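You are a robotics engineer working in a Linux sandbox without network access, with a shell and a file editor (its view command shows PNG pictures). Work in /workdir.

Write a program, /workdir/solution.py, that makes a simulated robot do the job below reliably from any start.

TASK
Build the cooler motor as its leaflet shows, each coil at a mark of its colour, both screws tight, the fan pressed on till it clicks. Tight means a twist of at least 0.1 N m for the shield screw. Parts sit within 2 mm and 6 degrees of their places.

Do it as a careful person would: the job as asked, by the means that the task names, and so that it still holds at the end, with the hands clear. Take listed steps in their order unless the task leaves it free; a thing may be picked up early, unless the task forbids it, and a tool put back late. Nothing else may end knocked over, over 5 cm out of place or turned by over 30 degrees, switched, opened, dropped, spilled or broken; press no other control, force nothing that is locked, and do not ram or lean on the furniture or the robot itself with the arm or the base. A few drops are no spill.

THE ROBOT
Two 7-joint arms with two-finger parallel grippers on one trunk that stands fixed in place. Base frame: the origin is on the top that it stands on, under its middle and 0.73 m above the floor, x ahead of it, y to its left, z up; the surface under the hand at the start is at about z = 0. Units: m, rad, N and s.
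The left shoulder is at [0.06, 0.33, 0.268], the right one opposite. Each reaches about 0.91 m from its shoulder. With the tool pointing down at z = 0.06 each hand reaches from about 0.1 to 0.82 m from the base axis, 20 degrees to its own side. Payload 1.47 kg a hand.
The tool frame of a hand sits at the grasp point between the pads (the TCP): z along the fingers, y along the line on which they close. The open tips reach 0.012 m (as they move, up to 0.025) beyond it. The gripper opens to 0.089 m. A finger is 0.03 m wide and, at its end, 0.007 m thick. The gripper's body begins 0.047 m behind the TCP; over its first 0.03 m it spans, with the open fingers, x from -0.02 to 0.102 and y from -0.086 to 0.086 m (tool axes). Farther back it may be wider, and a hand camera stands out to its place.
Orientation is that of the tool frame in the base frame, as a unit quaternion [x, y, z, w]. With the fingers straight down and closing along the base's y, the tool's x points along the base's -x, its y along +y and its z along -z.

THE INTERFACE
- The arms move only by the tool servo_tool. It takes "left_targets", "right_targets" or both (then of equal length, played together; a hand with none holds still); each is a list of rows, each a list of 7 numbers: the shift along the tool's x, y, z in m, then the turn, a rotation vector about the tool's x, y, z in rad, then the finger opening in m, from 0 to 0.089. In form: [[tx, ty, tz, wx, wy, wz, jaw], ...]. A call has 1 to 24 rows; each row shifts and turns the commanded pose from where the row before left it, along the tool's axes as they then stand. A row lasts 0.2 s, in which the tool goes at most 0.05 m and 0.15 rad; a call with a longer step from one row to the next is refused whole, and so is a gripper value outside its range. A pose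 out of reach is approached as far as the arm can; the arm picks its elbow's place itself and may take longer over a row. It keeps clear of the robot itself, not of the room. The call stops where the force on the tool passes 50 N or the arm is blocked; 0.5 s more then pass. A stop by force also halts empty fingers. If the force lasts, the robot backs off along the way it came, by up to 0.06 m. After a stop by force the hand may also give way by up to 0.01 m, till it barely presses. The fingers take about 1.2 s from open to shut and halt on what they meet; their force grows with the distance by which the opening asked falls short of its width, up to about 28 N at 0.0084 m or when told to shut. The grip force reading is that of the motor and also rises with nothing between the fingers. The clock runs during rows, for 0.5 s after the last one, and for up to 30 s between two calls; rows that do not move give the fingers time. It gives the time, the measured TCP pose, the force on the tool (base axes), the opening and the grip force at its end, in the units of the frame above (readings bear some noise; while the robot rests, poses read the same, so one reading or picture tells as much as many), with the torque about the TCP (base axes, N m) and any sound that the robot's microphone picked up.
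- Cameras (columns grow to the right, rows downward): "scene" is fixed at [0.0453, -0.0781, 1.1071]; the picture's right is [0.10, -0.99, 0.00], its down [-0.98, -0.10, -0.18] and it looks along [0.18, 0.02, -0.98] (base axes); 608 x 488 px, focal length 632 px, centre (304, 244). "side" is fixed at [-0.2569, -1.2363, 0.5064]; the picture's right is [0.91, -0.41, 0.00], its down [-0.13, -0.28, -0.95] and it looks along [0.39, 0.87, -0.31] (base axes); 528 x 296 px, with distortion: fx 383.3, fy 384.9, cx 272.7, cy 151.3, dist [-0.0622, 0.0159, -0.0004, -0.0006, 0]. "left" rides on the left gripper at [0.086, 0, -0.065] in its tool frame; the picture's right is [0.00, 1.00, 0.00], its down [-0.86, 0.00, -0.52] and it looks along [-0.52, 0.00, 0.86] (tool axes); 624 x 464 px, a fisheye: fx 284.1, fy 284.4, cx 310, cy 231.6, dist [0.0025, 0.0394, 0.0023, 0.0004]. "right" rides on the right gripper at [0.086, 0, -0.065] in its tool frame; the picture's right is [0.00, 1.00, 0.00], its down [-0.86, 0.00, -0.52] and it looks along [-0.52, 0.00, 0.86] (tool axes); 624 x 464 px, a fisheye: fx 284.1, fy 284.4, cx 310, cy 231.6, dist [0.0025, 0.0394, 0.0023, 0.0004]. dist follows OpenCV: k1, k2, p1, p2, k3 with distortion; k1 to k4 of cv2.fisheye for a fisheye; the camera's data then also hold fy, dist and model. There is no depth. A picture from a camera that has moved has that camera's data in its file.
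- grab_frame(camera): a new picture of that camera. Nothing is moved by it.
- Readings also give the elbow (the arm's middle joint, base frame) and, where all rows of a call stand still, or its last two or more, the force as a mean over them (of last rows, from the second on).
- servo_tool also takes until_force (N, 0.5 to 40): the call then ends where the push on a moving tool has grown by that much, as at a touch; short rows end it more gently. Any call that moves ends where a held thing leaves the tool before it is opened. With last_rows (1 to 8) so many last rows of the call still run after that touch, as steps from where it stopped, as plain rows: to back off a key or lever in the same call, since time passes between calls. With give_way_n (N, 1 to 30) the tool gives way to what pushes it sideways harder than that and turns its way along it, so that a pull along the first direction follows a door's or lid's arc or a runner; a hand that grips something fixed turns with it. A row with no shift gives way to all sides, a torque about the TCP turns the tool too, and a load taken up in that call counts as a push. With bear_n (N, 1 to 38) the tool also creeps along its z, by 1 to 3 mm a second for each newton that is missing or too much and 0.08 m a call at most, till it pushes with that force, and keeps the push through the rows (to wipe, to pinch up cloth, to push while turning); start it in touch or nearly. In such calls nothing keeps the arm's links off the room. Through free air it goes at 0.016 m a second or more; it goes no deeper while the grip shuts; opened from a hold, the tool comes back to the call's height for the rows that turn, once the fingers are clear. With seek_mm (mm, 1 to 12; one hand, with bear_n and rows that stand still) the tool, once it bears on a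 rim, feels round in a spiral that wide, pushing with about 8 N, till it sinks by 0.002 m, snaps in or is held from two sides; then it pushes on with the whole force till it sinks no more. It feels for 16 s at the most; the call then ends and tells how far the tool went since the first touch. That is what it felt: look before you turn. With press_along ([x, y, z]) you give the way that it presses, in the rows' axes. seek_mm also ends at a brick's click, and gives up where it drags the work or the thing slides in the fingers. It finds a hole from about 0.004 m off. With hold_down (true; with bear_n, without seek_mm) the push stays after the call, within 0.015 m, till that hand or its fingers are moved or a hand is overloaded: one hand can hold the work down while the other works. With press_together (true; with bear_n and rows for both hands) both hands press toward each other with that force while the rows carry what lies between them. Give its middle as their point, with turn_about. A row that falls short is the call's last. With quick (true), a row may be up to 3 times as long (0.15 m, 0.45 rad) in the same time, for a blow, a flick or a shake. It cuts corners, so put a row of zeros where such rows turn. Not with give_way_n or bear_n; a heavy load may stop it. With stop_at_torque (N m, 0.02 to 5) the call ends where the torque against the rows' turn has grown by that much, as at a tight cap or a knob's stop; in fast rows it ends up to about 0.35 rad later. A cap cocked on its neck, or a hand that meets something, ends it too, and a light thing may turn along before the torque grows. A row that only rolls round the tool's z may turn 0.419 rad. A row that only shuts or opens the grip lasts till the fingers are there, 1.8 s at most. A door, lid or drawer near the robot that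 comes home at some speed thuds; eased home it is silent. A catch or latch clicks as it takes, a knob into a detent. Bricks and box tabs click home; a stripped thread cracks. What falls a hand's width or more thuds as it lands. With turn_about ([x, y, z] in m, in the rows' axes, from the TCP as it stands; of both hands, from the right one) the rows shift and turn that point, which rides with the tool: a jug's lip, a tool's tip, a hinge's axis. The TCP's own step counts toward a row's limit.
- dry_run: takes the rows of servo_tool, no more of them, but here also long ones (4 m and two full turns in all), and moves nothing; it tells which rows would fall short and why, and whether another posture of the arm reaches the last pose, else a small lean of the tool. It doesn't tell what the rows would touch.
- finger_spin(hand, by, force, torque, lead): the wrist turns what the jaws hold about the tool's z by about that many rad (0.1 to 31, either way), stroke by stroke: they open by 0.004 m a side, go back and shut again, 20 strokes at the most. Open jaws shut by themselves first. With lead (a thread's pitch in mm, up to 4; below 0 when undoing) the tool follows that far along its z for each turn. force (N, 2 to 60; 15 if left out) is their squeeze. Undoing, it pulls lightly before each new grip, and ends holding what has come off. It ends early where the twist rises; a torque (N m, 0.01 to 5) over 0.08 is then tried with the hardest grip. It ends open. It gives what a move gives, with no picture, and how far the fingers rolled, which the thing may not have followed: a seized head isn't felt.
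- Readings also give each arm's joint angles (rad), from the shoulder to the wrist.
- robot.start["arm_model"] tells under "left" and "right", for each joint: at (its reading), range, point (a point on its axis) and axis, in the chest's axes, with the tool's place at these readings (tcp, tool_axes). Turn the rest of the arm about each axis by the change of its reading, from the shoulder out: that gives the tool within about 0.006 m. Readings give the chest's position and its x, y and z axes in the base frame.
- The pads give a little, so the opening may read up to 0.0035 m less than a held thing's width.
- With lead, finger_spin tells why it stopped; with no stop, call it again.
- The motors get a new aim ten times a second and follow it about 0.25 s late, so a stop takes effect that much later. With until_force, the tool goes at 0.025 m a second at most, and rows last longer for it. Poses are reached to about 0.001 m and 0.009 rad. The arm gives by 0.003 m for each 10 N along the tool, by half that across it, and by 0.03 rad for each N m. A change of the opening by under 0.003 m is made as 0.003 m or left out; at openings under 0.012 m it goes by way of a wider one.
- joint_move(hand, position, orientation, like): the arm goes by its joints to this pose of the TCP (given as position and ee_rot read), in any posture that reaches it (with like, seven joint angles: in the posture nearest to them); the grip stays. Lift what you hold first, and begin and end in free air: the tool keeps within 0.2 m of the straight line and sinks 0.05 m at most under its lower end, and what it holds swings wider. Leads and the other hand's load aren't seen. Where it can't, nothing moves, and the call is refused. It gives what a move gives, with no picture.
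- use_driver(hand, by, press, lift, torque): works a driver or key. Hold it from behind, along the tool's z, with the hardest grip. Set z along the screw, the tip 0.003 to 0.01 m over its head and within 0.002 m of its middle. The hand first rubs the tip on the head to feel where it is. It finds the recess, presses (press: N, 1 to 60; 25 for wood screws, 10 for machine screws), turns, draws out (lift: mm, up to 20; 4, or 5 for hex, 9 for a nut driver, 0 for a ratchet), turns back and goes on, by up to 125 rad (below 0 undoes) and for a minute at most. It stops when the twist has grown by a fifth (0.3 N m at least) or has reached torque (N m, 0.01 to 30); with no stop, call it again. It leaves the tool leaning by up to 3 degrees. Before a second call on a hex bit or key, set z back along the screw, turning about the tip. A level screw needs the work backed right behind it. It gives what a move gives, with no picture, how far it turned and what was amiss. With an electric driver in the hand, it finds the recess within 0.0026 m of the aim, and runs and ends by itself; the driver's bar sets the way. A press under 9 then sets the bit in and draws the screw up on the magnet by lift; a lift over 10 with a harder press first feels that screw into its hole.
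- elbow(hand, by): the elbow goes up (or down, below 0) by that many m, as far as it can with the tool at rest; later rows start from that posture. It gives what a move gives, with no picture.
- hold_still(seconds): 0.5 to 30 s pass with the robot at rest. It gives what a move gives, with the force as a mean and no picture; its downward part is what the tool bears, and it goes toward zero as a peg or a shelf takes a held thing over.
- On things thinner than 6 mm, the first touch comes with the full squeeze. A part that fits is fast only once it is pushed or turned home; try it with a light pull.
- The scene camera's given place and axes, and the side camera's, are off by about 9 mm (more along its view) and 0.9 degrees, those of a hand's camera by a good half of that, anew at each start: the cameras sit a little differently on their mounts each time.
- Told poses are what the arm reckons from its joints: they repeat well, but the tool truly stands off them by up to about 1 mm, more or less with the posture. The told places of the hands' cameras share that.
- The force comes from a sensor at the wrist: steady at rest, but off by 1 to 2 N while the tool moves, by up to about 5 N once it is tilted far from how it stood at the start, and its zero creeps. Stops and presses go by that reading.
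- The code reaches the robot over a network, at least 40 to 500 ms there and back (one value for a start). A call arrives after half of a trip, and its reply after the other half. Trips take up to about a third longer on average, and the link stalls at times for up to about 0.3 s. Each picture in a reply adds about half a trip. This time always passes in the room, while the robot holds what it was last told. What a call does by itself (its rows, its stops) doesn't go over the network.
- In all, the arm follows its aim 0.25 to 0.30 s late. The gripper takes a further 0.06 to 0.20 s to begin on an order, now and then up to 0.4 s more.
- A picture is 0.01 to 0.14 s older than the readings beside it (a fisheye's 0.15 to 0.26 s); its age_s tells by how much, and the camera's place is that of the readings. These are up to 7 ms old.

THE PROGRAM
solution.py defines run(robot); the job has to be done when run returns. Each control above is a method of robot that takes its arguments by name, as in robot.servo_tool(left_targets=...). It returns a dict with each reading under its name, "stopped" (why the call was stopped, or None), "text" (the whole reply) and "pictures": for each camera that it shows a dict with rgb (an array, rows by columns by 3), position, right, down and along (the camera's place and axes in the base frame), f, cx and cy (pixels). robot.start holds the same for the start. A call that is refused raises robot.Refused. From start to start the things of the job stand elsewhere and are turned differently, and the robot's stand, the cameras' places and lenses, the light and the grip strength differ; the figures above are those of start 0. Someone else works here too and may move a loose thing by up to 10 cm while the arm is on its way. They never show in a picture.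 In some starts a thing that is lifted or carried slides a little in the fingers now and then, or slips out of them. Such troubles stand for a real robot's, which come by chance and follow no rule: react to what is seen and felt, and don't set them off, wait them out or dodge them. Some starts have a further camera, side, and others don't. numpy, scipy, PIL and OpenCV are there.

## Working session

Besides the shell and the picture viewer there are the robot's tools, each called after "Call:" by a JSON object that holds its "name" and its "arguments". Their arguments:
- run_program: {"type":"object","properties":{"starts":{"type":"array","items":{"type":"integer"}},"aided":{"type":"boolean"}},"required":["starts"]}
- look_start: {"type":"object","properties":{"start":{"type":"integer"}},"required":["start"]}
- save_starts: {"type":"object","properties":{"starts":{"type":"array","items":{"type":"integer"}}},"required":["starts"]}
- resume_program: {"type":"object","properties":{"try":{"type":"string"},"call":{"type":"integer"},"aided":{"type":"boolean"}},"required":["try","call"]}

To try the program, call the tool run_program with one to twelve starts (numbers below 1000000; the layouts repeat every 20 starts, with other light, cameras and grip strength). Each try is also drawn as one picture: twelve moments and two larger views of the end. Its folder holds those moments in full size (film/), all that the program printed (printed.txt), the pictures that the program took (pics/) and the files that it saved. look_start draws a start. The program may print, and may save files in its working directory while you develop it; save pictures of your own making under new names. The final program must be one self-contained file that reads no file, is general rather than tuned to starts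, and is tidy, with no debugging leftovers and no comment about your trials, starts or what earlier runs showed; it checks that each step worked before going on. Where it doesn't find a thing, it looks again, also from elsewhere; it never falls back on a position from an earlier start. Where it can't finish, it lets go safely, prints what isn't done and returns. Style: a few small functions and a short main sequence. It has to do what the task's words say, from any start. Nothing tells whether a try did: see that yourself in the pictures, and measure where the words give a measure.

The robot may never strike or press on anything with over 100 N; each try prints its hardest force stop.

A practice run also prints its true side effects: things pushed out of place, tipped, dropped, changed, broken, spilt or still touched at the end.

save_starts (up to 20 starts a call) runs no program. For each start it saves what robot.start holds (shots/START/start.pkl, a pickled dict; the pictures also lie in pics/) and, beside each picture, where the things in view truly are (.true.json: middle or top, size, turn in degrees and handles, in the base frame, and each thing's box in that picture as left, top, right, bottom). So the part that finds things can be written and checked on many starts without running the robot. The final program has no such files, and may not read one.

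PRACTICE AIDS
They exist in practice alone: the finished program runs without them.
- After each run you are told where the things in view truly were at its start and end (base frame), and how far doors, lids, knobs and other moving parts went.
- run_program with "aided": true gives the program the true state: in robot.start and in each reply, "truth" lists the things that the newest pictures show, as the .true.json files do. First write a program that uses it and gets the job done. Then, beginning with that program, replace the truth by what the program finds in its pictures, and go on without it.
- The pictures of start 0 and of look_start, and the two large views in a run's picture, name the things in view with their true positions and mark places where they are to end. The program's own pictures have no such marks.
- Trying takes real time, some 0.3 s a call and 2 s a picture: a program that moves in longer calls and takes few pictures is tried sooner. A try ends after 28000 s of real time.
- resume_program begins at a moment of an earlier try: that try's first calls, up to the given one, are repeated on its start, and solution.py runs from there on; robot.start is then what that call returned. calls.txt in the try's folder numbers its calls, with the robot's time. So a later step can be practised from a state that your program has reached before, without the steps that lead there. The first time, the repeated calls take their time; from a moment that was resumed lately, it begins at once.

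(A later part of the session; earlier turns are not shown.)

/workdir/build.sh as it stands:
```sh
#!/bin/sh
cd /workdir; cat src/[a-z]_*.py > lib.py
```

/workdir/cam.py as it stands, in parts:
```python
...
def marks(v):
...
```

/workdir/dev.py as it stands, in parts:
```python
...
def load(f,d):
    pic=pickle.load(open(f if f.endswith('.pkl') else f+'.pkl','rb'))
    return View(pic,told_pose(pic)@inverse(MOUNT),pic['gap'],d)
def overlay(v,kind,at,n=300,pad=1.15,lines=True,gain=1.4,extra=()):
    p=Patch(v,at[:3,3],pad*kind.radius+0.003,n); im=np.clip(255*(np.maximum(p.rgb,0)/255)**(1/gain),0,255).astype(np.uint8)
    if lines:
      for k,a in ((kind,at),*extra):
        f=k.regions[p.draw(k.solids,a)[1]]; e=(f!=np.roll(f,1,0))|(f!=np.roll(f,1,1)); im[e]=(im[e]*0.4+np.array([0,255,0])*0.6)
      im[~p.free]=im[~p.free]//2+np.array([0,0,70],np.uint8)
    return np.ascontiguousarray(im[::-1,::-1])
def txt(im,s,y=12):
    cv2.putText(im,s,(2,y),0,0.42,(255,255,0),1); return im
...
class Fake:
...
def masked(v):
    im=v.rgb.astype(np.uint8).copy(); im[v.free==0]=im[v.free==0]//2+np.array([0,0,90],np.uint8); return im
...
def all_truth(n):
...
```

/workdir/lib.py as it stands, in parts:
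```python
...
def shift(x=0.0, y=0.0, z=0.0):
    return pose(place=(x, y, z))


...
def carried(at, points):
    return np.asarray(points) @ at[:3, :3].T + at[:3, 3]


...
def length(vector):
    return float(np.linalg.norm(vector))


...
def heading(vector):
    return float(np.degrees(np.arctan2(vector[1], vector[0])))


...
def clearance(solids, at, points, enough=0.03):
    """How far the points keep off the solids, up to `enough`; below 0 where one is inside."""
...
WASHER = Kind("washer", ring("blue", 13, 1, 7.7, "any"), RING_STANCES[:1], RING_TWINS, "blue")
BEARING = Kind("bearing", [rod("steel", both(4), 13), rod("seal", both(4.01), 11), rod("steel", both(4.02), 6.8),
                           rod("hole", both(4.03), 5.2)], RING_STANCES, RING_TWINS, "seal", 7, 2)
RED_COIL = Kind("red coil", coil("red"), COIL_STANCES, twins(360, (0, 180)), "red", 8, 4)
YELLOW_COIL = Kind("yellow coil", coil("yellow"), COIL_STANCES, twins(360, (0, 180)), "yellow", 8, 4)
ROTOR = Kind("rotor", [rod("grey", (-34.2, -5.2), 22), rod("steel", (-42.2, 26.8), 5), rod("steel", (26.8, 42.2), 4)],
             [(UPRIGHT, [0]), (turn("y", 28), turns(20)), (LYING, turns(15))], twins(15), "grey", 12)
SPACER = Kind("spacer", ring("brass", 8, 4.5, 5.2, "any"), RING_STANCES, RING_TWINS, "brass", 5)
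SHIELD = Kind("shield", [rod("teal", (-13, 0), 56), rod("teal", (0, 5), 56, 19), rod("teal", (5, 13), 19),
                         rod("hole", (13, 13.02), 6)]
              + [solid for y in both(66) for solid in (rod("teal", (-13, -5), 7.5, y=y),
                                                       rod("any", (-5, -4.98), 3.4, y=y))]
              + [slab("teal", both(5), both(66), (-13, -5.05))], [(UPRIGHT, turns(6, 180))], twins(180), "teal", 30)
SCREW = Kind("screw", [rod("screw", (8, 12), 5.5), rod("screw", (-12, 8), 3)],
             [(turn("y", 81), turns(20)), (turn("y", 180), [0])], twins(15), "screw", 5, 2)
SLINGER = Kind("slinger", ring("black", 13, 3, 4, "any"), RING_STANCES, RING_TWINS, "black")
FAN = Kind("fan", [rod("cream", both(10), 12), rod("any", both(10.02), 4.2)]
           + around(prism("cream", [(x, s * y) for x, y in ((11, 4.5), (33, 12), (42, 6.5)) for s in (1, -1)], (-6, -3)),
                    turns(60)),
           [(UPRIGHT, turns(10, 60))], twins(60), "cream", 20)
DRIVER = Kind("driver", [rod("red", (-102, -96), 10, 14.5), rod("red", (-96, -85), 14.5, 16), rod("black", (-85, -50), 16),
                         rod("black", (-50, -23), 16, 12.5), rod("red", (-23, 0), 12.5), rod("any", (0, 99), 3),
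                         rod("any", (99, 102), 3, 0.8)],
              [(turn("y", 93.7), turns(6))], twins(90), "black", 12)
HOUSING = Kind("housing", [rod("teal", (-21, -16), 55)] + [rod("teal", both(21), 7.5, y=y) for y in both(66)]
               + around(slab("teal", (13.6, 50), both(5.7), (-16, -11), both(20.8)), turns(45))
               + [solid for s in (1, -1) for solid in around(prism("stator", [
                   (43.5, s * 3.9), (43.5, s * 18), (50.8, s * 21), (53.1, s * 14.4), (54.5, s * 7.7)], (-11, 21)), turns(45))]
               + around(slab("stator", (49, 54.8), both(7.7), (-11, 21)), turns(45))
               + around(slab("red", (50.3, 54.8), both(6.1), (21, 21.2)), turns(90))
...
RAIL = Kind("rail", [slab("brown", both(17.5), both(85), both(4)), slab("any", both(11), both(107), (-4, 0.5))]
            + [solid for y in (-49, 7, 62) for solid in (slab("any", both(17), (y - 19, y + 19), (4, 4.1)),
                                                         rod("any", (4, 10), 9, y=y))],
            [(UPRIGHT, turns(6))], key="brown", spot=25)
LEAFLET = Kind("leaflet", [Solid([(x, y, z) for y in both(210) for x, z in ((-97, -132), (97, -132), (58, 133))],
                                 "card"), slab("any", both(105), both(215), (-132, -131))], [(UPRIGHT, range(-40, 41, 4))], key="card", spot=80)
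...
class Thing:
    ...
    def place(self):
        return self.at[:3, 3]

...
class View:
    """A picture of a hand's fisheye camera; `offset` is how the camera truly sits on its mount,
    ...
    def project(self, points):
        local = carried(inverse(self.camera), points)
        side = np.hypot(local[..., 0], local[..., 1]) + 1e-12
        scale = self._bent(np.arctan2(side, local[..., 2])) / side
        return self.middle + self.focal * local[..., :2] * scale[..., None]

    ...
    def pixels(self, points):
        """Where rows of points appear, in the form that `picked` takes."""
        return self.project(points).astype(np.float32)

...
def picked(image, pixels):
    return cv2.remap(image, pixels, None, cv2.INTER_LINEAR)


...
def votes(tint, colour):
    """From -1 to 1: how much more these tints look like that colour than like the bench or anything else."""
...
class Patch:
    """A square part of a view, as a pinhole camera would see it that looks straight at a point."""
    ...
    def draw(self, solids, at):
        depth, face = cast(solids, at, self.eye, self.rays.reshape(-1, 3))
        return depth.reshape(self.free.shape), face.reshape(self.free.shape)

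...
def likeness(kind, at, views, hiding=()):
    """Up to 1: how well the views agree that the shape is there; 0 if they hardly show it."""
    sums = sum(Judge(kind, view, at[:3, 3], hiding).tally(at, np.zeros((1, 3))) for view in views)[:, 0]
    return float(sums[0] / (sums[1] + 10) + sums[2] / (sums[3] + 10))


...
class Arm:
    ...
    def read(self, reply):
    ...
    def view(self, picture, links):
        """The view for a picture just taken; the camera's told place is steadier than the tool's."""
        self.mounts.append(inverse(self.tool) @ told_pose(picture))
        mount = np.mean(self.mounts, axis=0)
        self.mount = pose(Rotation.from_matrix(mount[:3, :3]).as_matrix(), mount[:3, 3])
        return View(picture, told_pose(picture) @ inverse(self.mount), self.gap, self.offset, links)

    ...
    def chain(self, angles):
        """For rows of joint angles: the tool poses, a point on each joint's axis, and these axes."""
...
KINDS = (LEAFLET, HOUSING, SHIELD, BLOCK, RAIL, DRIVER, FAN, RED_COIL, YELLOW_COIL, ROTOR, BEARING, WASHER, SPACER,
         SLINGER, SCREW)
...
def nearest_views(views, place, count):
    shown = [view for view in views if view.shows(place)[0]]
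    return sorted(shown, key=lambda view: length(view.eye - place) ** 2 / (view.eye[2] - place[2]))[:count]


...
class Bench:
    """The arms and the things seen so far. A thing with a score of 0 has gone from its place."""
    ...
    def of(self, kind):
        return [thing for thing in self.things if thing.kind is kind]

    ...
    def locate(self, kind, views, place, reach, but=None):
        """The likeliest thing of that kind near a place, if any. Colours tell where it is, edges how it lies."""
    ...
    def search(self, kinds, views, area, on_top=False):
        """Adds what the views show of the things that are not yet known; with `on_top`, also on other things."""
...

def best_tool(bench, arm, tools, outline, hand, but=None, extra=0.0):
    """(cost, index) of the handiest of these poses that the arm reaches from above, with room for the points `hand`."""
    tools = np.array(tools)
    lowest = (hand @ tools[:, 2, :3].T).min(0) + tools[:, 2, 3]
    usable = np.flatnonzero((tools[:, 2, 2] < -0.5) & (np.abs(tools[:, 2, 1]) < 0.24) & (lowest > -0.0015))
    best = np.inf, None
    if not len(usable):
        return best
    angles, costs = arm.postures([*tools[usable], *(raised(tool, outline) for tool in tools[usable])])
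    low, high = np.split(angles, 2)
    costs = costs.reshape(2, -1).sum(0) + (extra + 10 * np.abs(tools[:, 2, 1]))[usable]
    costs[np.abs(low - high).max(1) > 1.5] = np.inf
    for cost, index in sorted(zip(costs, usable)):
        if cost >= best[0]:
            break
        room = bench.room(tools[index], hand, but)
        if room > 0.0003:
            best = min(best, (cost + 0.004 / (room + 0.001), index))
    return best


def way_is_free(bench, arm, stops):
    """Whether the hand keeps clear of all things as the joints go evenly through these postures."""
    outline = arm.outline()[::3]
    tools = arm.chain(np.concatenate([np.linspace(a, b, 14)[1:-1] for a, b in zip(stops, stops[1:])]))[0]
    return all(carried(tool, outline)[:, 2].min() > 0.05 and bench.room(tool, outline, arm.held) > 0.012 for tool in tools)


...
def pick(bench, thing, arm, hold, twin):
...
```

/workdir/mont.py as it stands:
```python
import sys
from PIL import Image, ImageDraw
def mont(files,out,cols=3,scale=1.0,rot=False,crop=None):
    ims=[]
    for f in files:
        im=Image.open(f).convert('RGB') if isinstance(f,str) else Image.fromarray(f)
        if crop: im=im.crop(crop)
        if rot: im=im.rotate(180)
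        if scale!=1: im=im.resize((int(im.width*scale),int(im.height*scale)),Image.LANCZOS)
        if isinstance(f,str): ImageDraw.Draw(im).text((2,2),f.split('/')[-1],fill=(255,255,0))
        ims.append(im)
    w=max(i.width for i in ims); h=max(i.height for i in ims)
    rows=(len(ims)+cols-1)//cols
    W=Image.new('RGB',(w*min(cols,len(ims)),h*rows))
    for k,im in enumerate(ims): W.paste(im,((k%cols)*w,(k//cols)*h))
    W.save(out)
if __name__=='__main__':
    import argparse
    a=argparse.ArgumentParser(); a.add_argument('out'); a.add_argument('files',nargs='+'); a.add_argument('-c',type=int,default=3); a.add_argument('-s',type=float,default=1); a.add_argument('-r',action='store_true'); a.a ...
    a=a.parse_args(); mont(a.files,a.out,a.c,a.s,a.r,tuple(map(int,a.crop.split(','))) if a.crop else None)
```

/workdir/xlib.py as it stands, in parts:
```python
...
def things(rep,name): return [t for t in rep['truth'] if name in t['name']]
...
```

```bash
cd /workdir && python - <<'E'
s=open('src/f_moves.py').read()
s=s.replace('''def best_tool(''','''def forearm_is_free(bench, arm, postures):
    pivots = arm.chain(np.array(postures))[1]
    line = np.linspace(pivots[:, 3], pivots[:, 4], 10).reshape(-1, 3)
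    return all(clearance(thing.kind.solids, thing.at, line, 0.06) > 0.055 for thing in bench.of(LEAFLET) + bench.stands[:1])


def best_tool(''')
s=s.replace('''    for cost, index in sorted(zip(costs, usable)):
        if cost >= best[0]:
            break
        room = bench.room(tools[index], hand, but)
        if room > 0.0003:
            best = min(best, (cost + 0.004 / (room + 0.001), index))''','''    for row in np.argsort(costs):
        if costs[row] >= best[0]:
            break
        room = bench.room(tools[usable[row]], hand, but)
        if room > 0.0003 and forearm_is_free(bench, arm, [low[row], high[row]]):
            best = min(best, (costs[row] + 0.004 / (room + 0.001), usable[row]))''')
s=s.replace('''    tools = arm.chain(np.concatenate([np.linspace(a, b, 14)[1:-1] for a, b in zip(stops, stops[1:])]))[0]
    return all(carried(tool, outline)[:, 2].min() > 0.05 and bench.room(tool, outline, arm.held) > 0.012 for tool in tools)''',
'''    postures = np.concatenate([np.linspace(a, b, 14)[1:-1] for a, b in zip(stops, stops[1:])])
    return forearm_is_free(bench, arm, postures) and all(
        carried(tool, outline)[:, 2].min() > 0.05 and bench.room(tool, outline, arm.held) > 0.012
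        for tool in arm.chain(postures)[0])''')
open('src/f_moves.py','w').write(s)
E
cat > xdev.py <<'E'


# ---- development harness
import pickle, time, os, copy, traceback, builtins
np.set_printoptions(precision=4,suppress=True,linewidth=200)
LOG=open('log.txt','w'); SN=[]; RB=None
def note(*w): builtins.print(f'{RB.n:4d}',*w,file=LOG,flush=True)
def print(*w): note('!!',*w); builtins.print(RB.n,*w)
class Proxy:
    def __init__(s,robot): s.r=robot; s.start=robot.start; s.Refused=robot.Refused; s.n=0; s.truth=robot.start.get('truth'); s.t=0
    def __getattr__(s,name):
        f=getattr(s.r,name)
        def g(**k):
            s.n+=1
            try: r=f(**k)
            except s.Refused as e: note('REFUSED',name,str(e)[:150]); raise
            s.truth=r.get('truth',s.truth); s.t=r.get('t',s.t)
            x=[l[:150] for l in r['text'].split('\n') if l and not l.startswith(('t:','left_','right_','chest','truth','picture'))]
            if x and name!='grab_frame':
                h='left' if 'left_targets' in k or k.get('hand')=='left' else 'right'
                note('   .',name,h[0],x,np.round(r[h+'_ft_force'],1))
            return r
        return g
def snap(view,kind,at,tag,n=160):
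    p=Patch(view,at[:3,3],1.25*kind.radius+0.006,n); im=np.clip(255*(np.maximum(p.rgb,0)/255)**(1/1.4),0,255).astype(np.uint8)
    f=kind.regions[p.draw(kind.solids,at)[1]]; e=(f!=np.roll(f,1,0))|(f!=np.roll(f,1,1)); im[e]=(im[e]*0.55+np.array([0,255,0])*0.45)
    im[~p.free]=im[~p.free]*0.75+np.array([0,0,50]); im=np.ascontiguousarray(im[::-1,::-1]); cv2.putText(im,f'{RB.n} {tag}',(2,11),0,0.4,(255,255,0),1); SN.append(im)
KN={'washer':WASHER,'bearing':BEARING,'red pole':RED_COIL,'yellow pole':YELLOW_COIL,'rotor spacer':SPACER,'cage rotor':ROTOR,'motor shield':SHIELD,'shield screw':SCREW,'slinger':SLINGER,'fan':FAN,'screwdriver':DRIVER,'frame':HOUSING}
def tru(thing):
    c=[t for t in RB.truth or [] if next((k for n,k in KN.items() if n in t['name']),None) is thing.kind]
    if c:
        t=min(c,key=lambda t:length(thing.place-t['centre'])); note('      true-est',((t['centre']-thing.place)*1e3).round(1),'yaw',t['yaw'],round(heading(thing.at[:3,0])),'tilt',t['tilt'])
VIEWS=[]
def keep(view,tag,things=()):
    pic=dict(view.picture); VIEWS.append((RB.n,tag,pic,view.tool,view.offset.copy(),np.packbits(view.free>0),[(t.kind.name,t.at.copy(),t.score,t.fitted) for t in things]))
def wrap():
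    global track_held
    c,t,h,l=Bench.confirm,Bench.track,track_held,Bench.look
    def confirm(s,thing,views):
        try: c(s,thing,views)
        finally: snap(views[-1],thing.kind,thing.at,'conf'); tru(thing)
    def track(s,thing,views,fr):
        at=t(s,thing,views,fr); snap(views[-1],thing.kind,thing.at if at is None else at,'trk' if at is not None else 'LOST'); tru(thing); return at
    def held(arm,view,*a,**k):
        h(arm,view,*a,**k); snap(View(view.picture,view.tool,arm.gap,arm.offset),arm.held.kind,arm.held.at,'held'); tru(arm.held)
    def look(s,arm,reply=None):
        v=l(s,arm,reply)
        if KEEP: keep(v,arm.side,s.things)
        return v
    Bench.confirm,Bench.track,track_held,Bench.look=confirm,track,held,look
def save_state(B,jobs_done):
    st=dict(n=RB.n,done=jobs_done,things=[(t.kind.name,t.at,t.score,t.fitted,t.tried) for t in B.things],area=B.area,marks={k.name:v for k,v in B.marks.items()},
      arms=[{k:v for k,v in a.__dict__.items() if k not in('robot','held')} for a in B.arms],held=[a.held and B.things.index(a.held) for a in B.arms])
    STATES.append(copy.deepcopy(st))
def load_state(B,st):
    K={k.name:k for k in KINDS}; B.things=[Thing(K[n],*r) for n,*r in st['things']]; B.area=st['area']; B.marks={K[n]:v for n,v in st['marks'].items()}
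    for a,d,h in zip(B.arms,st['arms'],st['held']): a.__dict__.update(d); a.held=None if h is None else B.things[h]
    RB.n=st['n']
STATES=[]; RESUME=None; STOP=99; KEEP=True
real_run=run
def run(robot):
    global RB,persist,Bench
    RB=Proxy(robot); wrap(); p=persist; t0=time.time(); count=[0]; st=None
    if RESUME:
        d,k=RESUME; st=next(s for s in pickle.load(open(f'/workdir/runs/{d}/states.pkl','rb')) if s['done']==k)
        RB.start=pickle.load(open(f"/workdir/shots/{int(d.split('start')[1])%40}/start.pkl",'rb'))
    class Stop(Exception): pass
    def top(action,bench,*a,**k):
        if action in (survey,fit,screw_down):
            i=count[0]; count[0]+=1
            if st and i<st['done']: return
            if st and i==st['done']: load_state(bench,st)
            save_state(bench,i); note('===== job',i,'t',RB.t,'real',round(time.time()-t0))
            if i>=STOP: raise Stop
        r=p(action,bench,*a,**k)
        if action is survey:
            for t in bench.things: note(t.kind.name,t.place,round(heading(t.at[:3,0])),round(t.at[2,2],2),round(t.score,2))
            note(bench.marks.values())
        return r
    persist=top
    try: real_run(RB)
    except Stop: pass
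    except Exception: builtins.print(traceback.format_exc()[-1500:])
    finally:
        pickle.dump(STATES,open('states.pkl','wb'))
        for v in VIEWS: v[2]['rgb']=cv2.imencode('.jpg',v[2]['rgb'],[1,97,cv2.IMWRITE_JPEG_SAMPLING_FACTOR,cv2.IMWRITE_JPEG_SAMPLING_FACTOR_444])[1]
        pickle.dump(VIEWS,open('views.pkl','wb'))
        for k in range(0,len(SN),63):
            part=SN[k:k+63]; part+=[np.zeros_like(SN[0])]*(-len(part)%9)
            cv2.imwrite(f'snap{k//63}.jpg',np.vstack([np.hstack(part[i:i+9]) for i in range(0,len(part),9)])[...,::-1])
        builtins.print('calls',RB.n,'t',RB.t,'real',round(time.time()-t0))
E
cat > mk.sh <<'E'
#!/bin/sh
# mk.sh ["python settings"]  -> development solution.py
cd /workdir; ./build.sh; cat lib.py xdev.py > solution.py; echo "$1" >> solution.py; python -m pyflakes solution.py 2>/dev/null | grep -v redefinition; python -c "import ast;ast.parse(open('solution.py').read())"
E
chmod +x mk.sh; ./mk.sh "STOP=5"
```

```text
(no output)
```

Call:
{"name": "run_program", "arguments": {"starts": [0], "aided": true}}

```text
start 0: the program ran to its end; ended at 1521 s after 741 calls; force stops 0; side effects: none; picture: runs/021_start0/film.png
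truly, at the start (base frame, m): blued spring washer middle [0.24, -0.272, 0.015], turned -90.0 degrees; sealed motor bearing middle [0.24, -0.327, 0.018], turned -90.0 degrees; red pole coil middle [0.259, 0.05, 0.02], turned -99.0 degrees; yellow pole coil middle [0.316, 0.023, 0.02], turned -43.0 degrees; red pole coil middle [0.092, 0.008, 0.02], turned -97.0 degrees; yellow pole coil middle [0.289, 0.103, 0.02], turned -35.0 degrees; red pole coil middle [0.155, 0.179, 0.02], turned -37.0 degrees; yellow pole coil middle [0.307, 0.202, 0.02], turned -12.0 degrees; red pole coil middle [0.163, 0.232, 0.02], turned 83.0 degrees; yellow pole coil middle [0.224, 0.175, 0.02], turned -178.0 degrees; cage rotor middle [0.527, -0.387, 0.042], turned -80.0 degrees; brass rotor spacer middle [0.171, -0.457, 0.005], turned -79.0 degrees; sealed motor bearing middle [0.24, -0.383, 0.018], turned -90.0 degrees; upper motor shield middle [0.435, 0.075, 0.013], turned -10.0 degrees; black water slinger middle [0.483, -0.156, 0.003], turned -38.0 degrees; shield screw middle [0.334, -0.278, 0.004], turned 94.0 degrees
truly, at the end (base frame, m): blued spring washer middle [0.355, -0.09, 0.006], turned -72.0 degrees; sealed motor bearing middle [0.24, -0.327, 0.018], turned -90.0 degrees; red pole coil middle [0.259, 0.05, 0.02], turned -99.0 degrees; yellow pole coil middle [0.316, 0.023, 0.02], turned -43.0 degrees; red pole coil middle [0.092, 0.008, 0.02], turned -97.0 degrees; yellow pole coil middle [0.289, 0.103, 0.02], turned -35.0 degrees; red pole coil middle [0.155, 0.179, 0.02], turned -37.0 degrees; yellow pole coil middle [0.307, 0.202, 0.02], turned -12.0 degrees; red pole coil middle [0.163, 0.232, 0.02], turned 83.0 degrees; yellow pole coil middle [0.224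, 0.175, 0.02], turned -178.0 degrees; cage rotor middle [0.527, -0.387, 0.042], turned -80.0 degrees; brass rotor spacer middle [0.171, -0.457, 0.005], turned -79.0 degrees; sealed motor bearing middle [0.24, -0.383, 0.018], turned -90.0 degrees; upper motor shield middle [0.435, 0.075, 0.013], turned -10.0 degrees; black water slinger middle [0.483, -0.156, 0.003], turned -38.0 degrees; shield screw middle [0.334, -0.278, 0.004], turned 94.0 degrees
97 the washer does not sit right; trying again
212 no washer is to be seen; trying again
300 no washer is to be seen; trying again
388 no washer is to be seen; trying again
476 no washer is to be seen; trying again
564 no washer is to be seen; trying again
652 no washer is to be seen; trying again
740 no washer is to be seen
741 Not done: washer, bearing, red coil, red coil, red coil, red coil, yellow coil, yellow coil, yellow coil, yellow coil, rotor, spacer, bearing, shield, screw, screw, tightening the screws, slinger, fan
calls 741 t 1521.3 real 2604
```

```bash
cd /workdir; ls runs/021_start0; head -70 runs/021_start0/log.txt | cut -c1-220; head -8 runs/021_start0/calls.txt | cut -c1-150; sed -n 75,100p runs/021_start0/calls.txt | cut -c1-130
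```

```text
calls.txt
film
film.png
log.txt
pics
printed.txt
snap0.jpg
solution.py
states.pkl
views.pkl
   0 ===== finding the parts
   0 ===== job 0 t 0 real 0
   0 leaflet 1 [(0.734, -0.083, 0.45)]
   0 housing 7 [(0.436, 0.064, 0.07), (0.356, -0.085, 0.29)]
   6    . servo_tool l ["left joints allow a turn about the tool's z of: [1.92, -5.411]"] [-0.2 -0.2  0.2]
  11    . servo_tool l ["left joints allow a turn about the tool's z of: [4.538, -2.269]"] [ 0.1 -0.1  0.3]
  15 calibrated left [-0.0027  0.0056 -0.0107  0.0015  0.0015 -0.0081 -0.0006 -0.0045 -0.0068] 0.19 [0.27 0.23 0.35 0.16 0.29 0.24]
  16    . servo_tool l ["left joints allow a turn about the tool's z of: [6.283, -0.175]"] [0.2 0.  0.4]
  22    . servo_tool r ["right joints allow a turn about the tool's z of: [5.76, -1.222]"] [0.1 0.1 0.2]
  27    . servo_tool r ["right joints allow a turn about the tool's z of: [2.443, -3.665]"] [ 0.2 -0.1 -0.2]
  31 calibrated right [ 0.0019  0.     -0.0002  0.0021  0.0163  0.0013 -0.0002 -0.0001 -0.0041] 0.18 [0.37 0.13 0.24 0.22 0.2  0.19]
  32    . servo_tool r ["right joints allow a turn about the tool's z of: [0.175, -6.283]"] [ 0.3 -0.3 -0.1]
  53 REFUSED joint_move it found no way there; nothing moved
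  55 REFUSED joint_move it found no way there; nothing moved
  57 REFUSED joint_move it found no way there; nothing moved
  58 REFUSED joint_move it found no way there; nothing moved
  62 REFUSED joint_move it found no way there; nothing moved
  64 REFUSED joint_move it found no way there; nothing moved
  66 REFUSED joint_move it found no way there; nothing moved
  68 REFUSED joint_move it found no way there; nothing moved
  70 leaflet 6 [(0.638, -0.089, 0.55)]
  70 shield 1 [(0.434, 0.075, 0.87)]
  70 block 2 [(0.445, -0.33, 0.81)]
  70 rail 2 [(0.241, -0.333, 0.26)]
  70 driver 12 [(0.316, -0.422, 0.63)]
  70 fan 5 [(0.403, 0.285, 0.8)]
  70 red coil 7 [(0.259, 0.05, 0.59), (0.164, 0.232, 0.52), (0.156, 0.179, 0.48), (0.092, 0.01, 0.41), (0.044, 0.021, 0.07), (0.427, -0.38, -0.02)]
  70 yellow coil 5 [(0.316, 0.023, 0.64), (0.225, 0.176, 0.53), (0.289, 0.103, 0.59), (0.307, 0.202, 0.46)]
  70 rotor 10 [(0.525, -0.387, 0.79)]
  70 bearing 9 [(0.24, -0.382, 0.62), (0.24, -0.326, 0.6)]
  70 washer 4 [(0.24, -0.271, 0.63)]
  70 spacer 5 [(0.172, -0.457, 0.38)]
  70 slinger 4 [(0.482, -0.154, 0.69)]
  70 screw 18 [(0.539, -0.295, 0.36), (0.335, -0.276, 0.32), (0.536, -0.201, 0.4), (0.395, -0.453, 0.34), (0.071, 0.015, 0.11), (0.535, -0.164, 0.45), (0.536, -0.149, 0.45), (0.545, 0.116, 0.59), (0.278, -0.564, -0.02)]
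  70 housing [ 0.3549 -0.0893  0.0207] 0 1.0 0.29
  70 leaflet [ 0.6379 -0.0886  0.1321] 3 1.0 0.55
  70 shield [0.4343 0.0752 0.0124] 80 1.0 0.87
  70 block [ 0.4447 -0.3296  0.0068] 0 1.0 0.81
  70 rail [ 0.2412 -0.3327  0.0039] 180 1.0 0.26
  70 driver [ 0.3158 -0.422   0.0126] -143 -0.04 0.63
  70 fan [0.4027 0.2848 0.0094] 37 1.0 0.8
  70 red coil [0.2595 0.0502 0.0199] -98 1.0 0.59
  70 red coil [0.1642 0.2323 0.0197] 83 1.0 0.52
  70 red coil [0.1562 0.1795 0.0198] -37 1.0 0.48
  70 red coil [0.0924 0.0096 0.0197] -96 1.0 0.41
  70 yellow coil [0.3157 0.0228 0.0198] -42 1.0 0.64
  70 yellow coil [0.2886 0.1034 0.0196] -34 1.0 0.59
  70 yellow coil [0.2254 0.1757 0.0198] -178 1.0 0.53
  70 yellow coil [0.3073 0.202  0.0197] -10 1.0 0.46
  70 rotor [ 0.5254 -0.387   0.0419] 3 1.0 0.79
  70 bearing [ 0.2399 -0.3819  0.0179] -7 1.0 0.62
  70 bearing [ 0.2401 -0.3261  0.0179] -3 1.0 0.6
  70 washer [ 0.2401 -0.2712  0.0149] 25 1.0 0.63
  70 spacer [ 0.172  -0.4575  0.0044] 9 1.0 0.38
  70 slinger [ 0.4816 -0.1539  0.0031] -7 1.0 0.69
  70 screw [ 0.5359 -0.1486  0.0048] -79 0.13 0.45
  70 screw [ 0.5351 -0.164   0.0048] 77 0.11 0.45
  70 dict_values([[0, 90, 180, 270], [45, 135, 225, 315]])
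  70 ===== washer
  70 ===== job 1 t 171.2 real 357
  70 move washer 1.9 ('left', 0.0)
  71    . servo_tool l ["left joints allow a turn about the tool's z of: [3.665, -3.316]"] [ 0.6 -0.2  0.7]
  73 confirm washer 0.74 [ 0.   0.6 -5.8  0.   0.   4.8]
  73       true-est [-0.2 -1.4  6. ] yaw -90.0 -75 tilt 0
  74    . servo_tool l ["left joints allow a turn about the tool's z of: [1.047, -3.316]"] [0.3 0.  0.6]
  75    . servo_tool l ["left joints allow a turn about the tool's z of: [3.491, -1.396]"] [ 0.4 -0.5  1. ]
  76 confirm washer 0.62 [ 0.1 -0.6  5.7 -0.   0.  -4.4]
  76       true-est [-0.2 -0.8  0.3] yaw -90.0 -80 tilt 0
  77    . servo_tool l ["left joints allow a turn about the tool's z of: [3.316, -1.396]"] [ 0.2 -0.2  0.8]
  78    . servo_tool l ["left joints allow a turn about the tool's z of: [3.316, -1.396]"] [ 0.5 -0.8  1. ]
1 20.3 s joint_move
2 22.8 s joint_move
3 23.1 s grab_frame
4 28.3 s joint_move
5 28.7 s grab_frame
6 32.9 s servo_tool
7 35.6 s joint_move
8 35.9 s grab_frame
75 229.0 s servo_tool
76 232.6 s servo_tool
77 232.9 s grab_frame
78 237.7 s servo_tool
79 238.9 s servo_tool
80 243.5 s servo_tool
81 245.2 s servo_tool
82 246.6 s servo_tool
83 247.7 s servo_tool
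84 249.3 s servo_tool
85 251.9 s servo_tool
86 255.1 s servo_tool
87 256.6 s servo_tool
88 258.4 s servo_tool
89 258.8 s grab_frame
90 260.7 s servo_tool
91 263.1 s servo_tool
92 264.9 s joint_move
93 265.2 s grab_frame
94 267.0 s joint_move
95 267.3 s grab_frame
96 269.0 s joint_move
97 269.3 s grab_frame
98 271.3 s joint_move
99 271.6 s grab_frame
100 277.6 s joint_move
```

View /workdir/runs/021_start0/snap0.jpg

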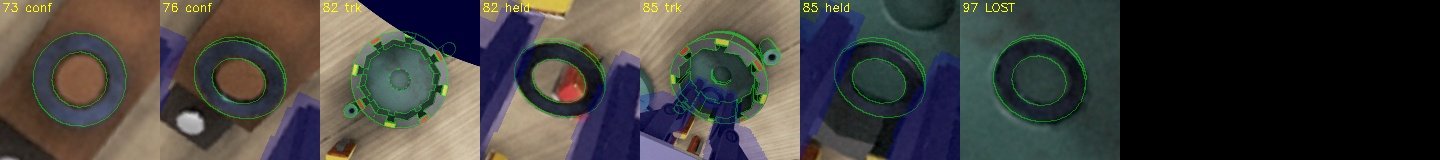

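```bash
cd /workdir && sed -n 70,140p runs/021_start0/log.txt | grep -v "joints allow" | cut -c1-220; grep -c REFUSED runs/021_start0/log.txt; python - <<'E'
import pickle,cv2,numpy as np
from mont import mont
V=pickle.load(open('runs/021_start0/views.pkl','rb'))
ims=[cv2.imdecode(v[2]['rgb'],1) for v in V if v[0] in (82,85,97,73)]
print([(v[0],v[3][:3,3].round(2).tolist()) for v in V if 30<v[0]<71])
mont(ims,'v/a.jpg',2,rot=True)
E
```

```text
  79 gap 25.2 26.000000000000004
  82 track housing [0.82 0.82] [-0.   1.  -0.  -0.  -0.   0.3] 0.0
  82 held washer [ 0.7 -0.   1.1 -0.2 -0.3 -0.1]
  82       true-est [ 0.4 -0.8  1.6] yaw -71.0 -60 tilt 0
  85 track housing [0.68 0.68] [ 0.2 -0.5 -0.7  0.   0.  -0. ] 0.0
  85 held washer [ 0.4 -0.1 -0.4 -0.  -1.   0.4]
  85       true-est [-0.   0.2  1. ] yaw -71.0 -60 tilt 1
  88 left -2.2 [ 0.7 -0.7]
  94 proud -0.7
  97 track washer [-0.38 -0.33] [ 0.   0.   0.   0.   0.  -0.2] 0.9
  97       true-est [-0.1 -1.2  0. ] yaw -72.0 -60 tilt 0
  97 !! the washer does not sit right; trying again
 107 washer 8 [(0.311, -0.097, 0.04)]
 125 washer 11 []
 128 REFUSED joint_move it found no way there; nothing moved
 130 REFUSED joint_move it found no way there; nothing moved
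 155 washer 1 []
 200 REFUSED joint_move it found no way there; nothing moved
 204 REFUSED joint_move it found no way there; nothing moved
 212 washer 11 []
 212 !! no washer is to be seen; trying again
 216 REFUSED joint_move it found no way there; nothing moved
 218 REFUSED joint_move it found no way there; nothing moved
 243 washer 1 []
 288 REFUSED joint_move it found no way there; nothing moved
 292 REFUSED joint_move it found no way there; nothing moved
 300 washer 11 []
 300 !! no washer is to be seen; trying again
 304 REFUSED joint_move it found no way there; nothing moved
 306 REFUSED joint_move it found no way there; nothing moved
 331 washer 1 []
 376 REFUSED joint_move it found no way there; nothing moved
 380 REFUSED joint_move it found no way there; nothing moved
 388 washer 11 []
 388 !! no washer is to be seen; trying again
 392 REFUSED joint_move it found no way there; nothing moved
 394 REFUSED joint_move it found no way there; nothing moved
 419 washer 1 []
 464 REFUSED joint_move it found no way there; nothing moved
 468 REFUSED joint_move it found no way there; nothing moved
 476 washer 11 []
 476 !! no washer is to be seen; trying again
 480 REFUSED joint_move it found no way there; nothing moved
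 482 REFUSED joint_move it found no way there; nothing moved
 507 washer 1 []
 552 REFUSED joint_move it found no way there; nothing moved
 556 REFUSED joint_move it found no way there; nothing moved
 564 washer 10 []
 564 !! no washer is to be seen; trying again
 568 REFUSED joint_move it found no way there; nothing moved
 570 REFUSED joint_move it found no way there; nothing moved
 595 washer 1 []
 640 REFUSED joint_move it found no way there; nothing moved
36
[(31, [0.31, -0.08, 0.13]), (34, [0.1, -0.54, 0.18]), (36, [0.32, -0.54, 0.18]), (38, [0.53, -0.53, 0.18]), (40, [0.53, -0.31, 0.18]), (42, [0.32, -0.3, 0.18]), (44, [0.1, -0.08, 0.18]), (46, [0.33, -0.08, 0.18]), (48, [0.53, -0.09, 0.18]), (50, [0.53, 0.13, 0.18]), (52, [0.31, 0.13, 0.18]), (60, [0.31, 0.35, 0.18]), (70, [0.53, 0.36, 0.19])]
```

View /workdir/v/a.jpg

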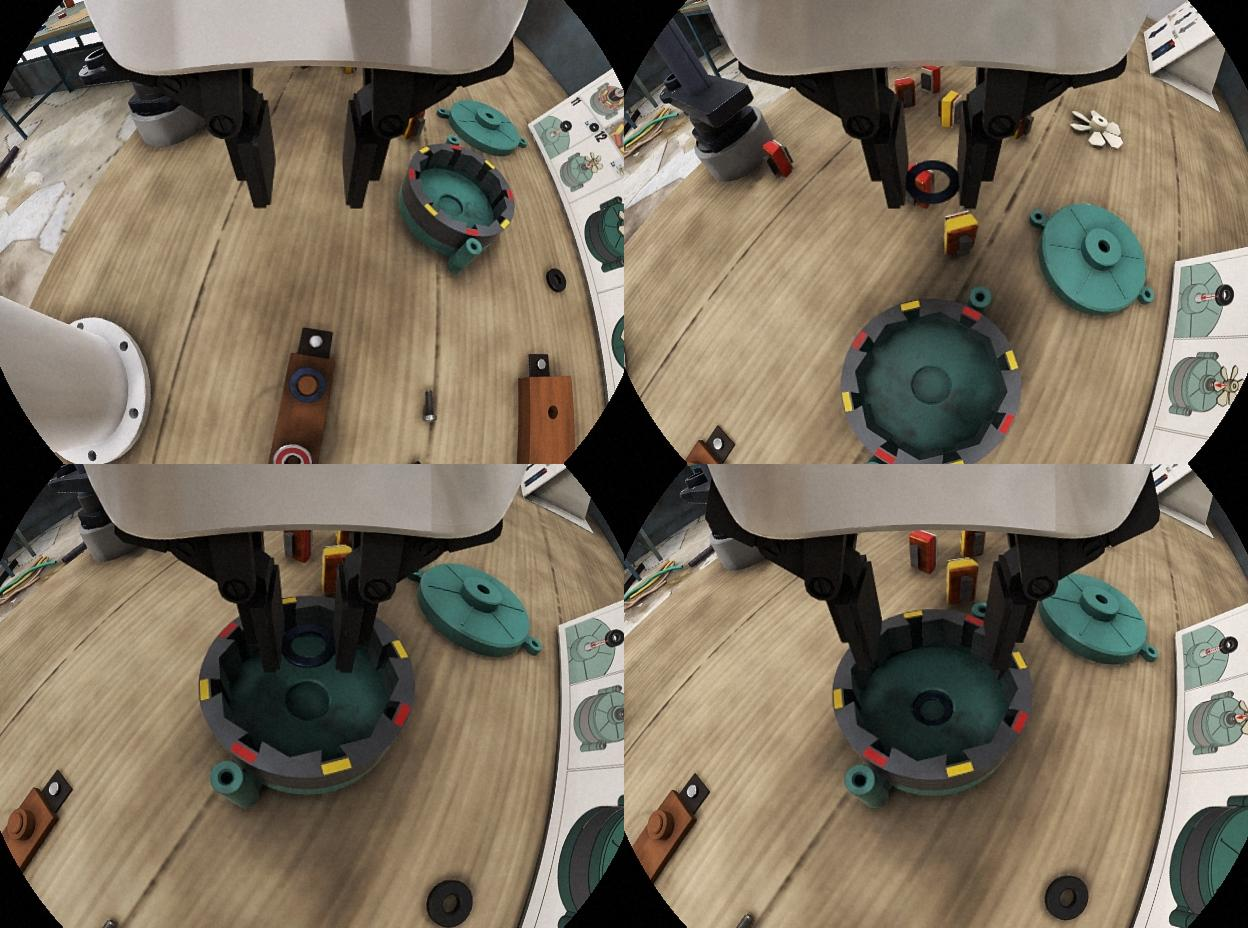

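```bash
cd /workdir && cat >> dev.py <<'E'
KK={k.name:k for k in KINDS}
def run_views(d,pick=lambda n:True):
    out=[]
    for n,side,pic,tool,off,free,things in pickle.load(open(f'/workdir/runs/{d}/views.pkl','rb')):
        if not pick(n): continue
        pic=dict(pic,rgb=cv2.imdecode(pic['rgb'],1)); v=View(pic,tool,0.089,off); v.free=np.unpackbits(free).reshape(v.free.shape); v.n,v.side=n,side
        v.things=[Thing(KK[k],*r) for k,*r in things]; out.append(v)
    return out
def run_bench(d,job):
    st=next(s for s in pickle.load(open(f'/workdir/runs/{d}/states.pkl','rb')) if s['done']==job)
    B=Bench(Fake(int(d.split('start')[1]))); B.things=[Thing(KK[n],*r) for n,*r in st['things']]; B.area=st['area']; B.marks={KK[n]:v for n,v in st['marks'].items()}
    for a,x,h in zip(B.arms,st['arms'],st['held']): a.__dict__.update(x); a.held=None if h is None else B.things[h]
    return B
E
cat > t25.py <<'E'
from dev import *
import lib; lib.DEBUG=True
d='021_start0'; B=run_bench(d,1); vs=run_views(d,lambda n:n<=97)
for v in vs: v.offset=B.arms[v.side=='right'].offset
v=vs[-1]; at=shift(.355,-.0893,.007); px=v.pixels(carried(at,[[(.0105*np.cos(a),.0105*np.sin(a),0) for a in np.arange(12)*.52],[(.02*np.cos(a),.02*np.sin(a),0.003) for a in np.arange(12)*.52]]))
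print(picked(v.tint,px).mean(1),picked(v.tint,px).std(1),v.wood)
sv=[v for v in vs if 31<v.n<=70]; ims=[]
L=B.of(LEAFLET)[0]; R=B.of(RAIL)[0]; B.things=B.things[:1]
for T,views in ((L,sv),(R,sv)):
    t=B.locate(T.kind,views,T.place,.05)
    for v in nearest_views(views,T.place,3): ims.append(txt(overlay(v,T.kind,t.at,420,1.1),f'{v.n} {likeness(T.kind,t.at,[v]):.2f} d{length(v.eye-T.place):.2f}'))
mont(ims,'v/a.jpg',3)
E
OMP_NUM_THREADS=1 python t25.py
```

```text
[[-0.2176  0.4476 -1.896 ]
 [-0.4792  0.166  -1.076 ]] [[0.0656 0.0949 0.1748]
 [0.0802 0.0143 0.209 ]] [162.001 140.001 108.001]
       leaflet [ 0.627 -0.09   0.132] 0 [ 0. -0.  1.] 0.59 0.63 2619
       rail [ 0.241 -0.334  0.004] 0 [0. 0. 1.] 0.58 0.51 2600
       rail [ 0.241 -0.374  0.004] 180 [-0. -0.  1.] 0.54 0.36 1431
```

View /workdir/v/a.jpg

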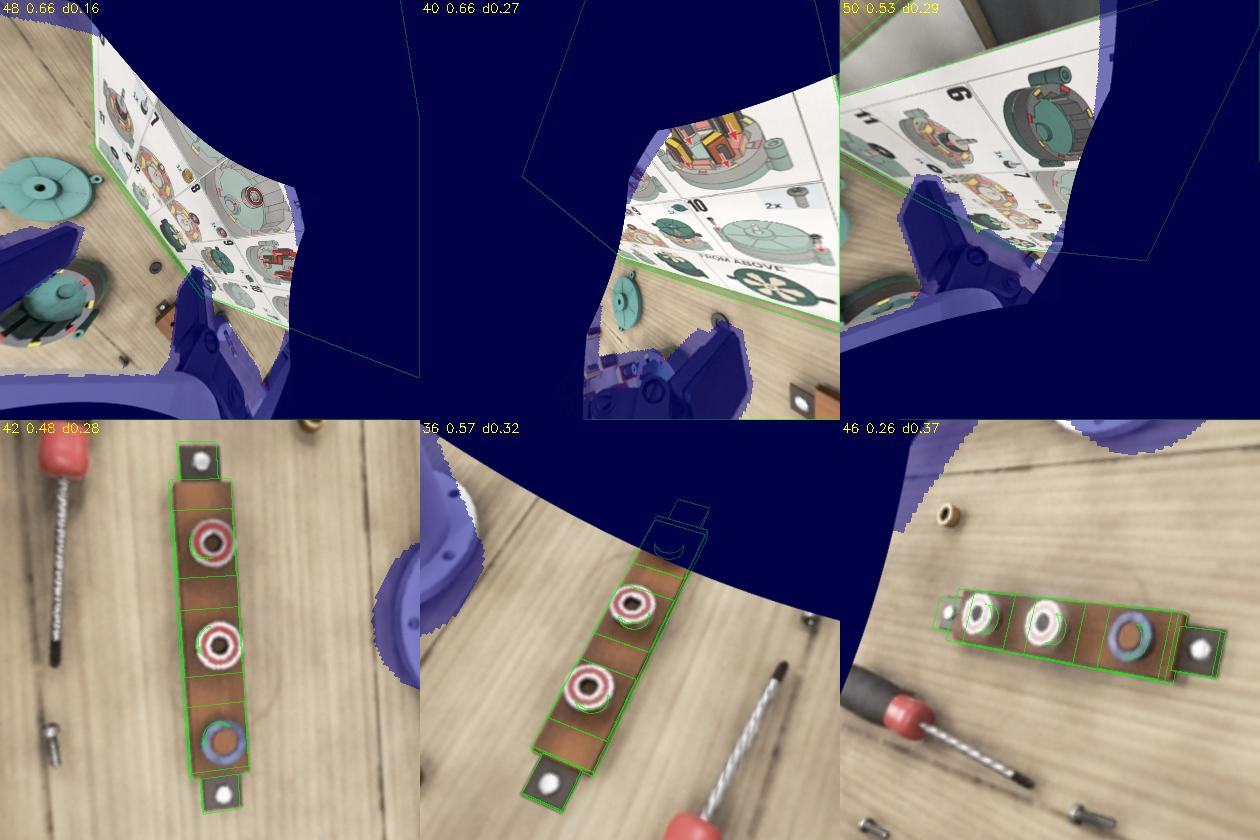

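```bash
cd /workdir && cat > t26.py <<'E'
from dev import *
import lib,sys; lib.note=lambda *a:None
ims=[]
for n in range(int(sys.argv[1]),40,int(sys.argv[2])):
    B=Bench(Fake(n)); T=all_truth(n); w=next(t for t in T if 'washer' in t['name']); H=np.array([w['centre'][0]+.115,w['centre'][1]+.182])
    vs=[B.look(a,B.robot.start) for a in B.arms]; t0=time.time(); B.search((LEAFLET,HOUSING),vs,B.area)
    f=lambda k,o:[(((t.place[:2]-H-o)*1e3).round().astype(int).tolist(),round(heading(t.at[:3,0])),round(t.score,2)) for t in B.of(k)]
    print(n,f(LEAFLET,(.274,0)),f(HOUSING,(0,0)),round(time.time()-t0,1),flush=True)
    if n in (0,3,6,13):
        for v in vs:
            im=masked(v)
            for t in B.of(LEAFLET): cv2.polylines(im,[cv2.convexHull(v.project(carried(t.at,t.kind.skins[0])).astype(np.int32))],True,(0,255,0))
            ims+=[im,np.repeat(((v.votes('card')+1)*127).astype(np.uint8)[...,None],3,2)]
if sys.argv[1]=='0': mont(ims,'v/a.jpg',4,scale=.55,rot=True)
E
(OMP_NUM_THREADS=1 python t26.py 0 3 > v/o1.txt 2>&1 & OMP_NUM_THREADS=1 python t26.py 1 3 > v/o2.txt 2>&1; wait); cat v/o1.txt v/o2.txt
```

```text
0 [] [([1, 5], 1, 0.29)] 14.5
3 [([-19, -18], 4, 0.53)] [([-2, 1], 0, 0.74)] 13.7
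6 [([90, 160], -32, 0.4)] [([0, -2], 0, 0.37)] 11.4
9 [([7, 1], -1, 0.51)] [([4, 5], 0, 0.74)] 6.9
12 [([12, -4], 2, 0.48)] [([0, 3], 0, 0.46)] 12.8
15 [] [([2, 5], -1, 0.67)] 10.0
18 [([-1, -9], 3, 0.48)] [([5, 0], 0, 0.46)] 10.3
21 [([9, -1], 0, 0.51)] [([4, -2], 175, 0.43)] 10.4
24 [([0, -2], 1, 0.49)] [([-1, 1], 0, 0.53)] 12.1
27 [([13, 8], 3, 0.55)] [([0, 3], 0, 0.78)] 13.1
30 [([7, -5], 2, 0.53)] [([1, -5], 1, 0.63)] 13.4
33 [([3, -12], -3, 0.52)] [([-5, -2], 0, 0.45)] 7.8
36 [([-3, -2], 1, 0.52)] [([1, 3], -1, 0.66)] 9.6
39 [([2, 1], 0, 0.58)] [([5, -10], 1, 0.49)] 13.1
1 [] [([7, -4], 0, 0.6)] 7.4
4 [] [([3, -9], 0, 0.57)] 9.9
7 [([-4, -9], -1, 0.55)] [([-5, -4], -1, 0.53)] 6.8
10 [([-8, 3], 1, 0.6)] [([3, 7], 0, 0.44)] 12.4
13 [([0, -1], 0, 0.63)] [([5, 2], 4, 0.31)] 7.6
16 [([1, -3], 0, 0.52)] [([0, -1], 0, 0.59)] 7.6
19 [([13, 3], 0, 0.55)] [([8, -3], 0, 0.7)] 9.6
22 [([5, 1], 3, 0.61)] [([3, 0], 0, 0.69)] 6.7
25 [([13, 9], 1, 0.46)] [([1, -4], 0, 0.52)] 7.5
28 [([46, 28], 16, 0.49)] [([-5, -1], 0, 0.67)] 8.0
31 [([-3, 0], 0, 0.54)] [([-6, -4], 0, 0.73)] 12.4
34 [] [([5, -1], 0, 0.42)] 9.9
37 [([5, -4], 0, 0.59)] [([-3, 8], 0, 0.44)] 9.3
```

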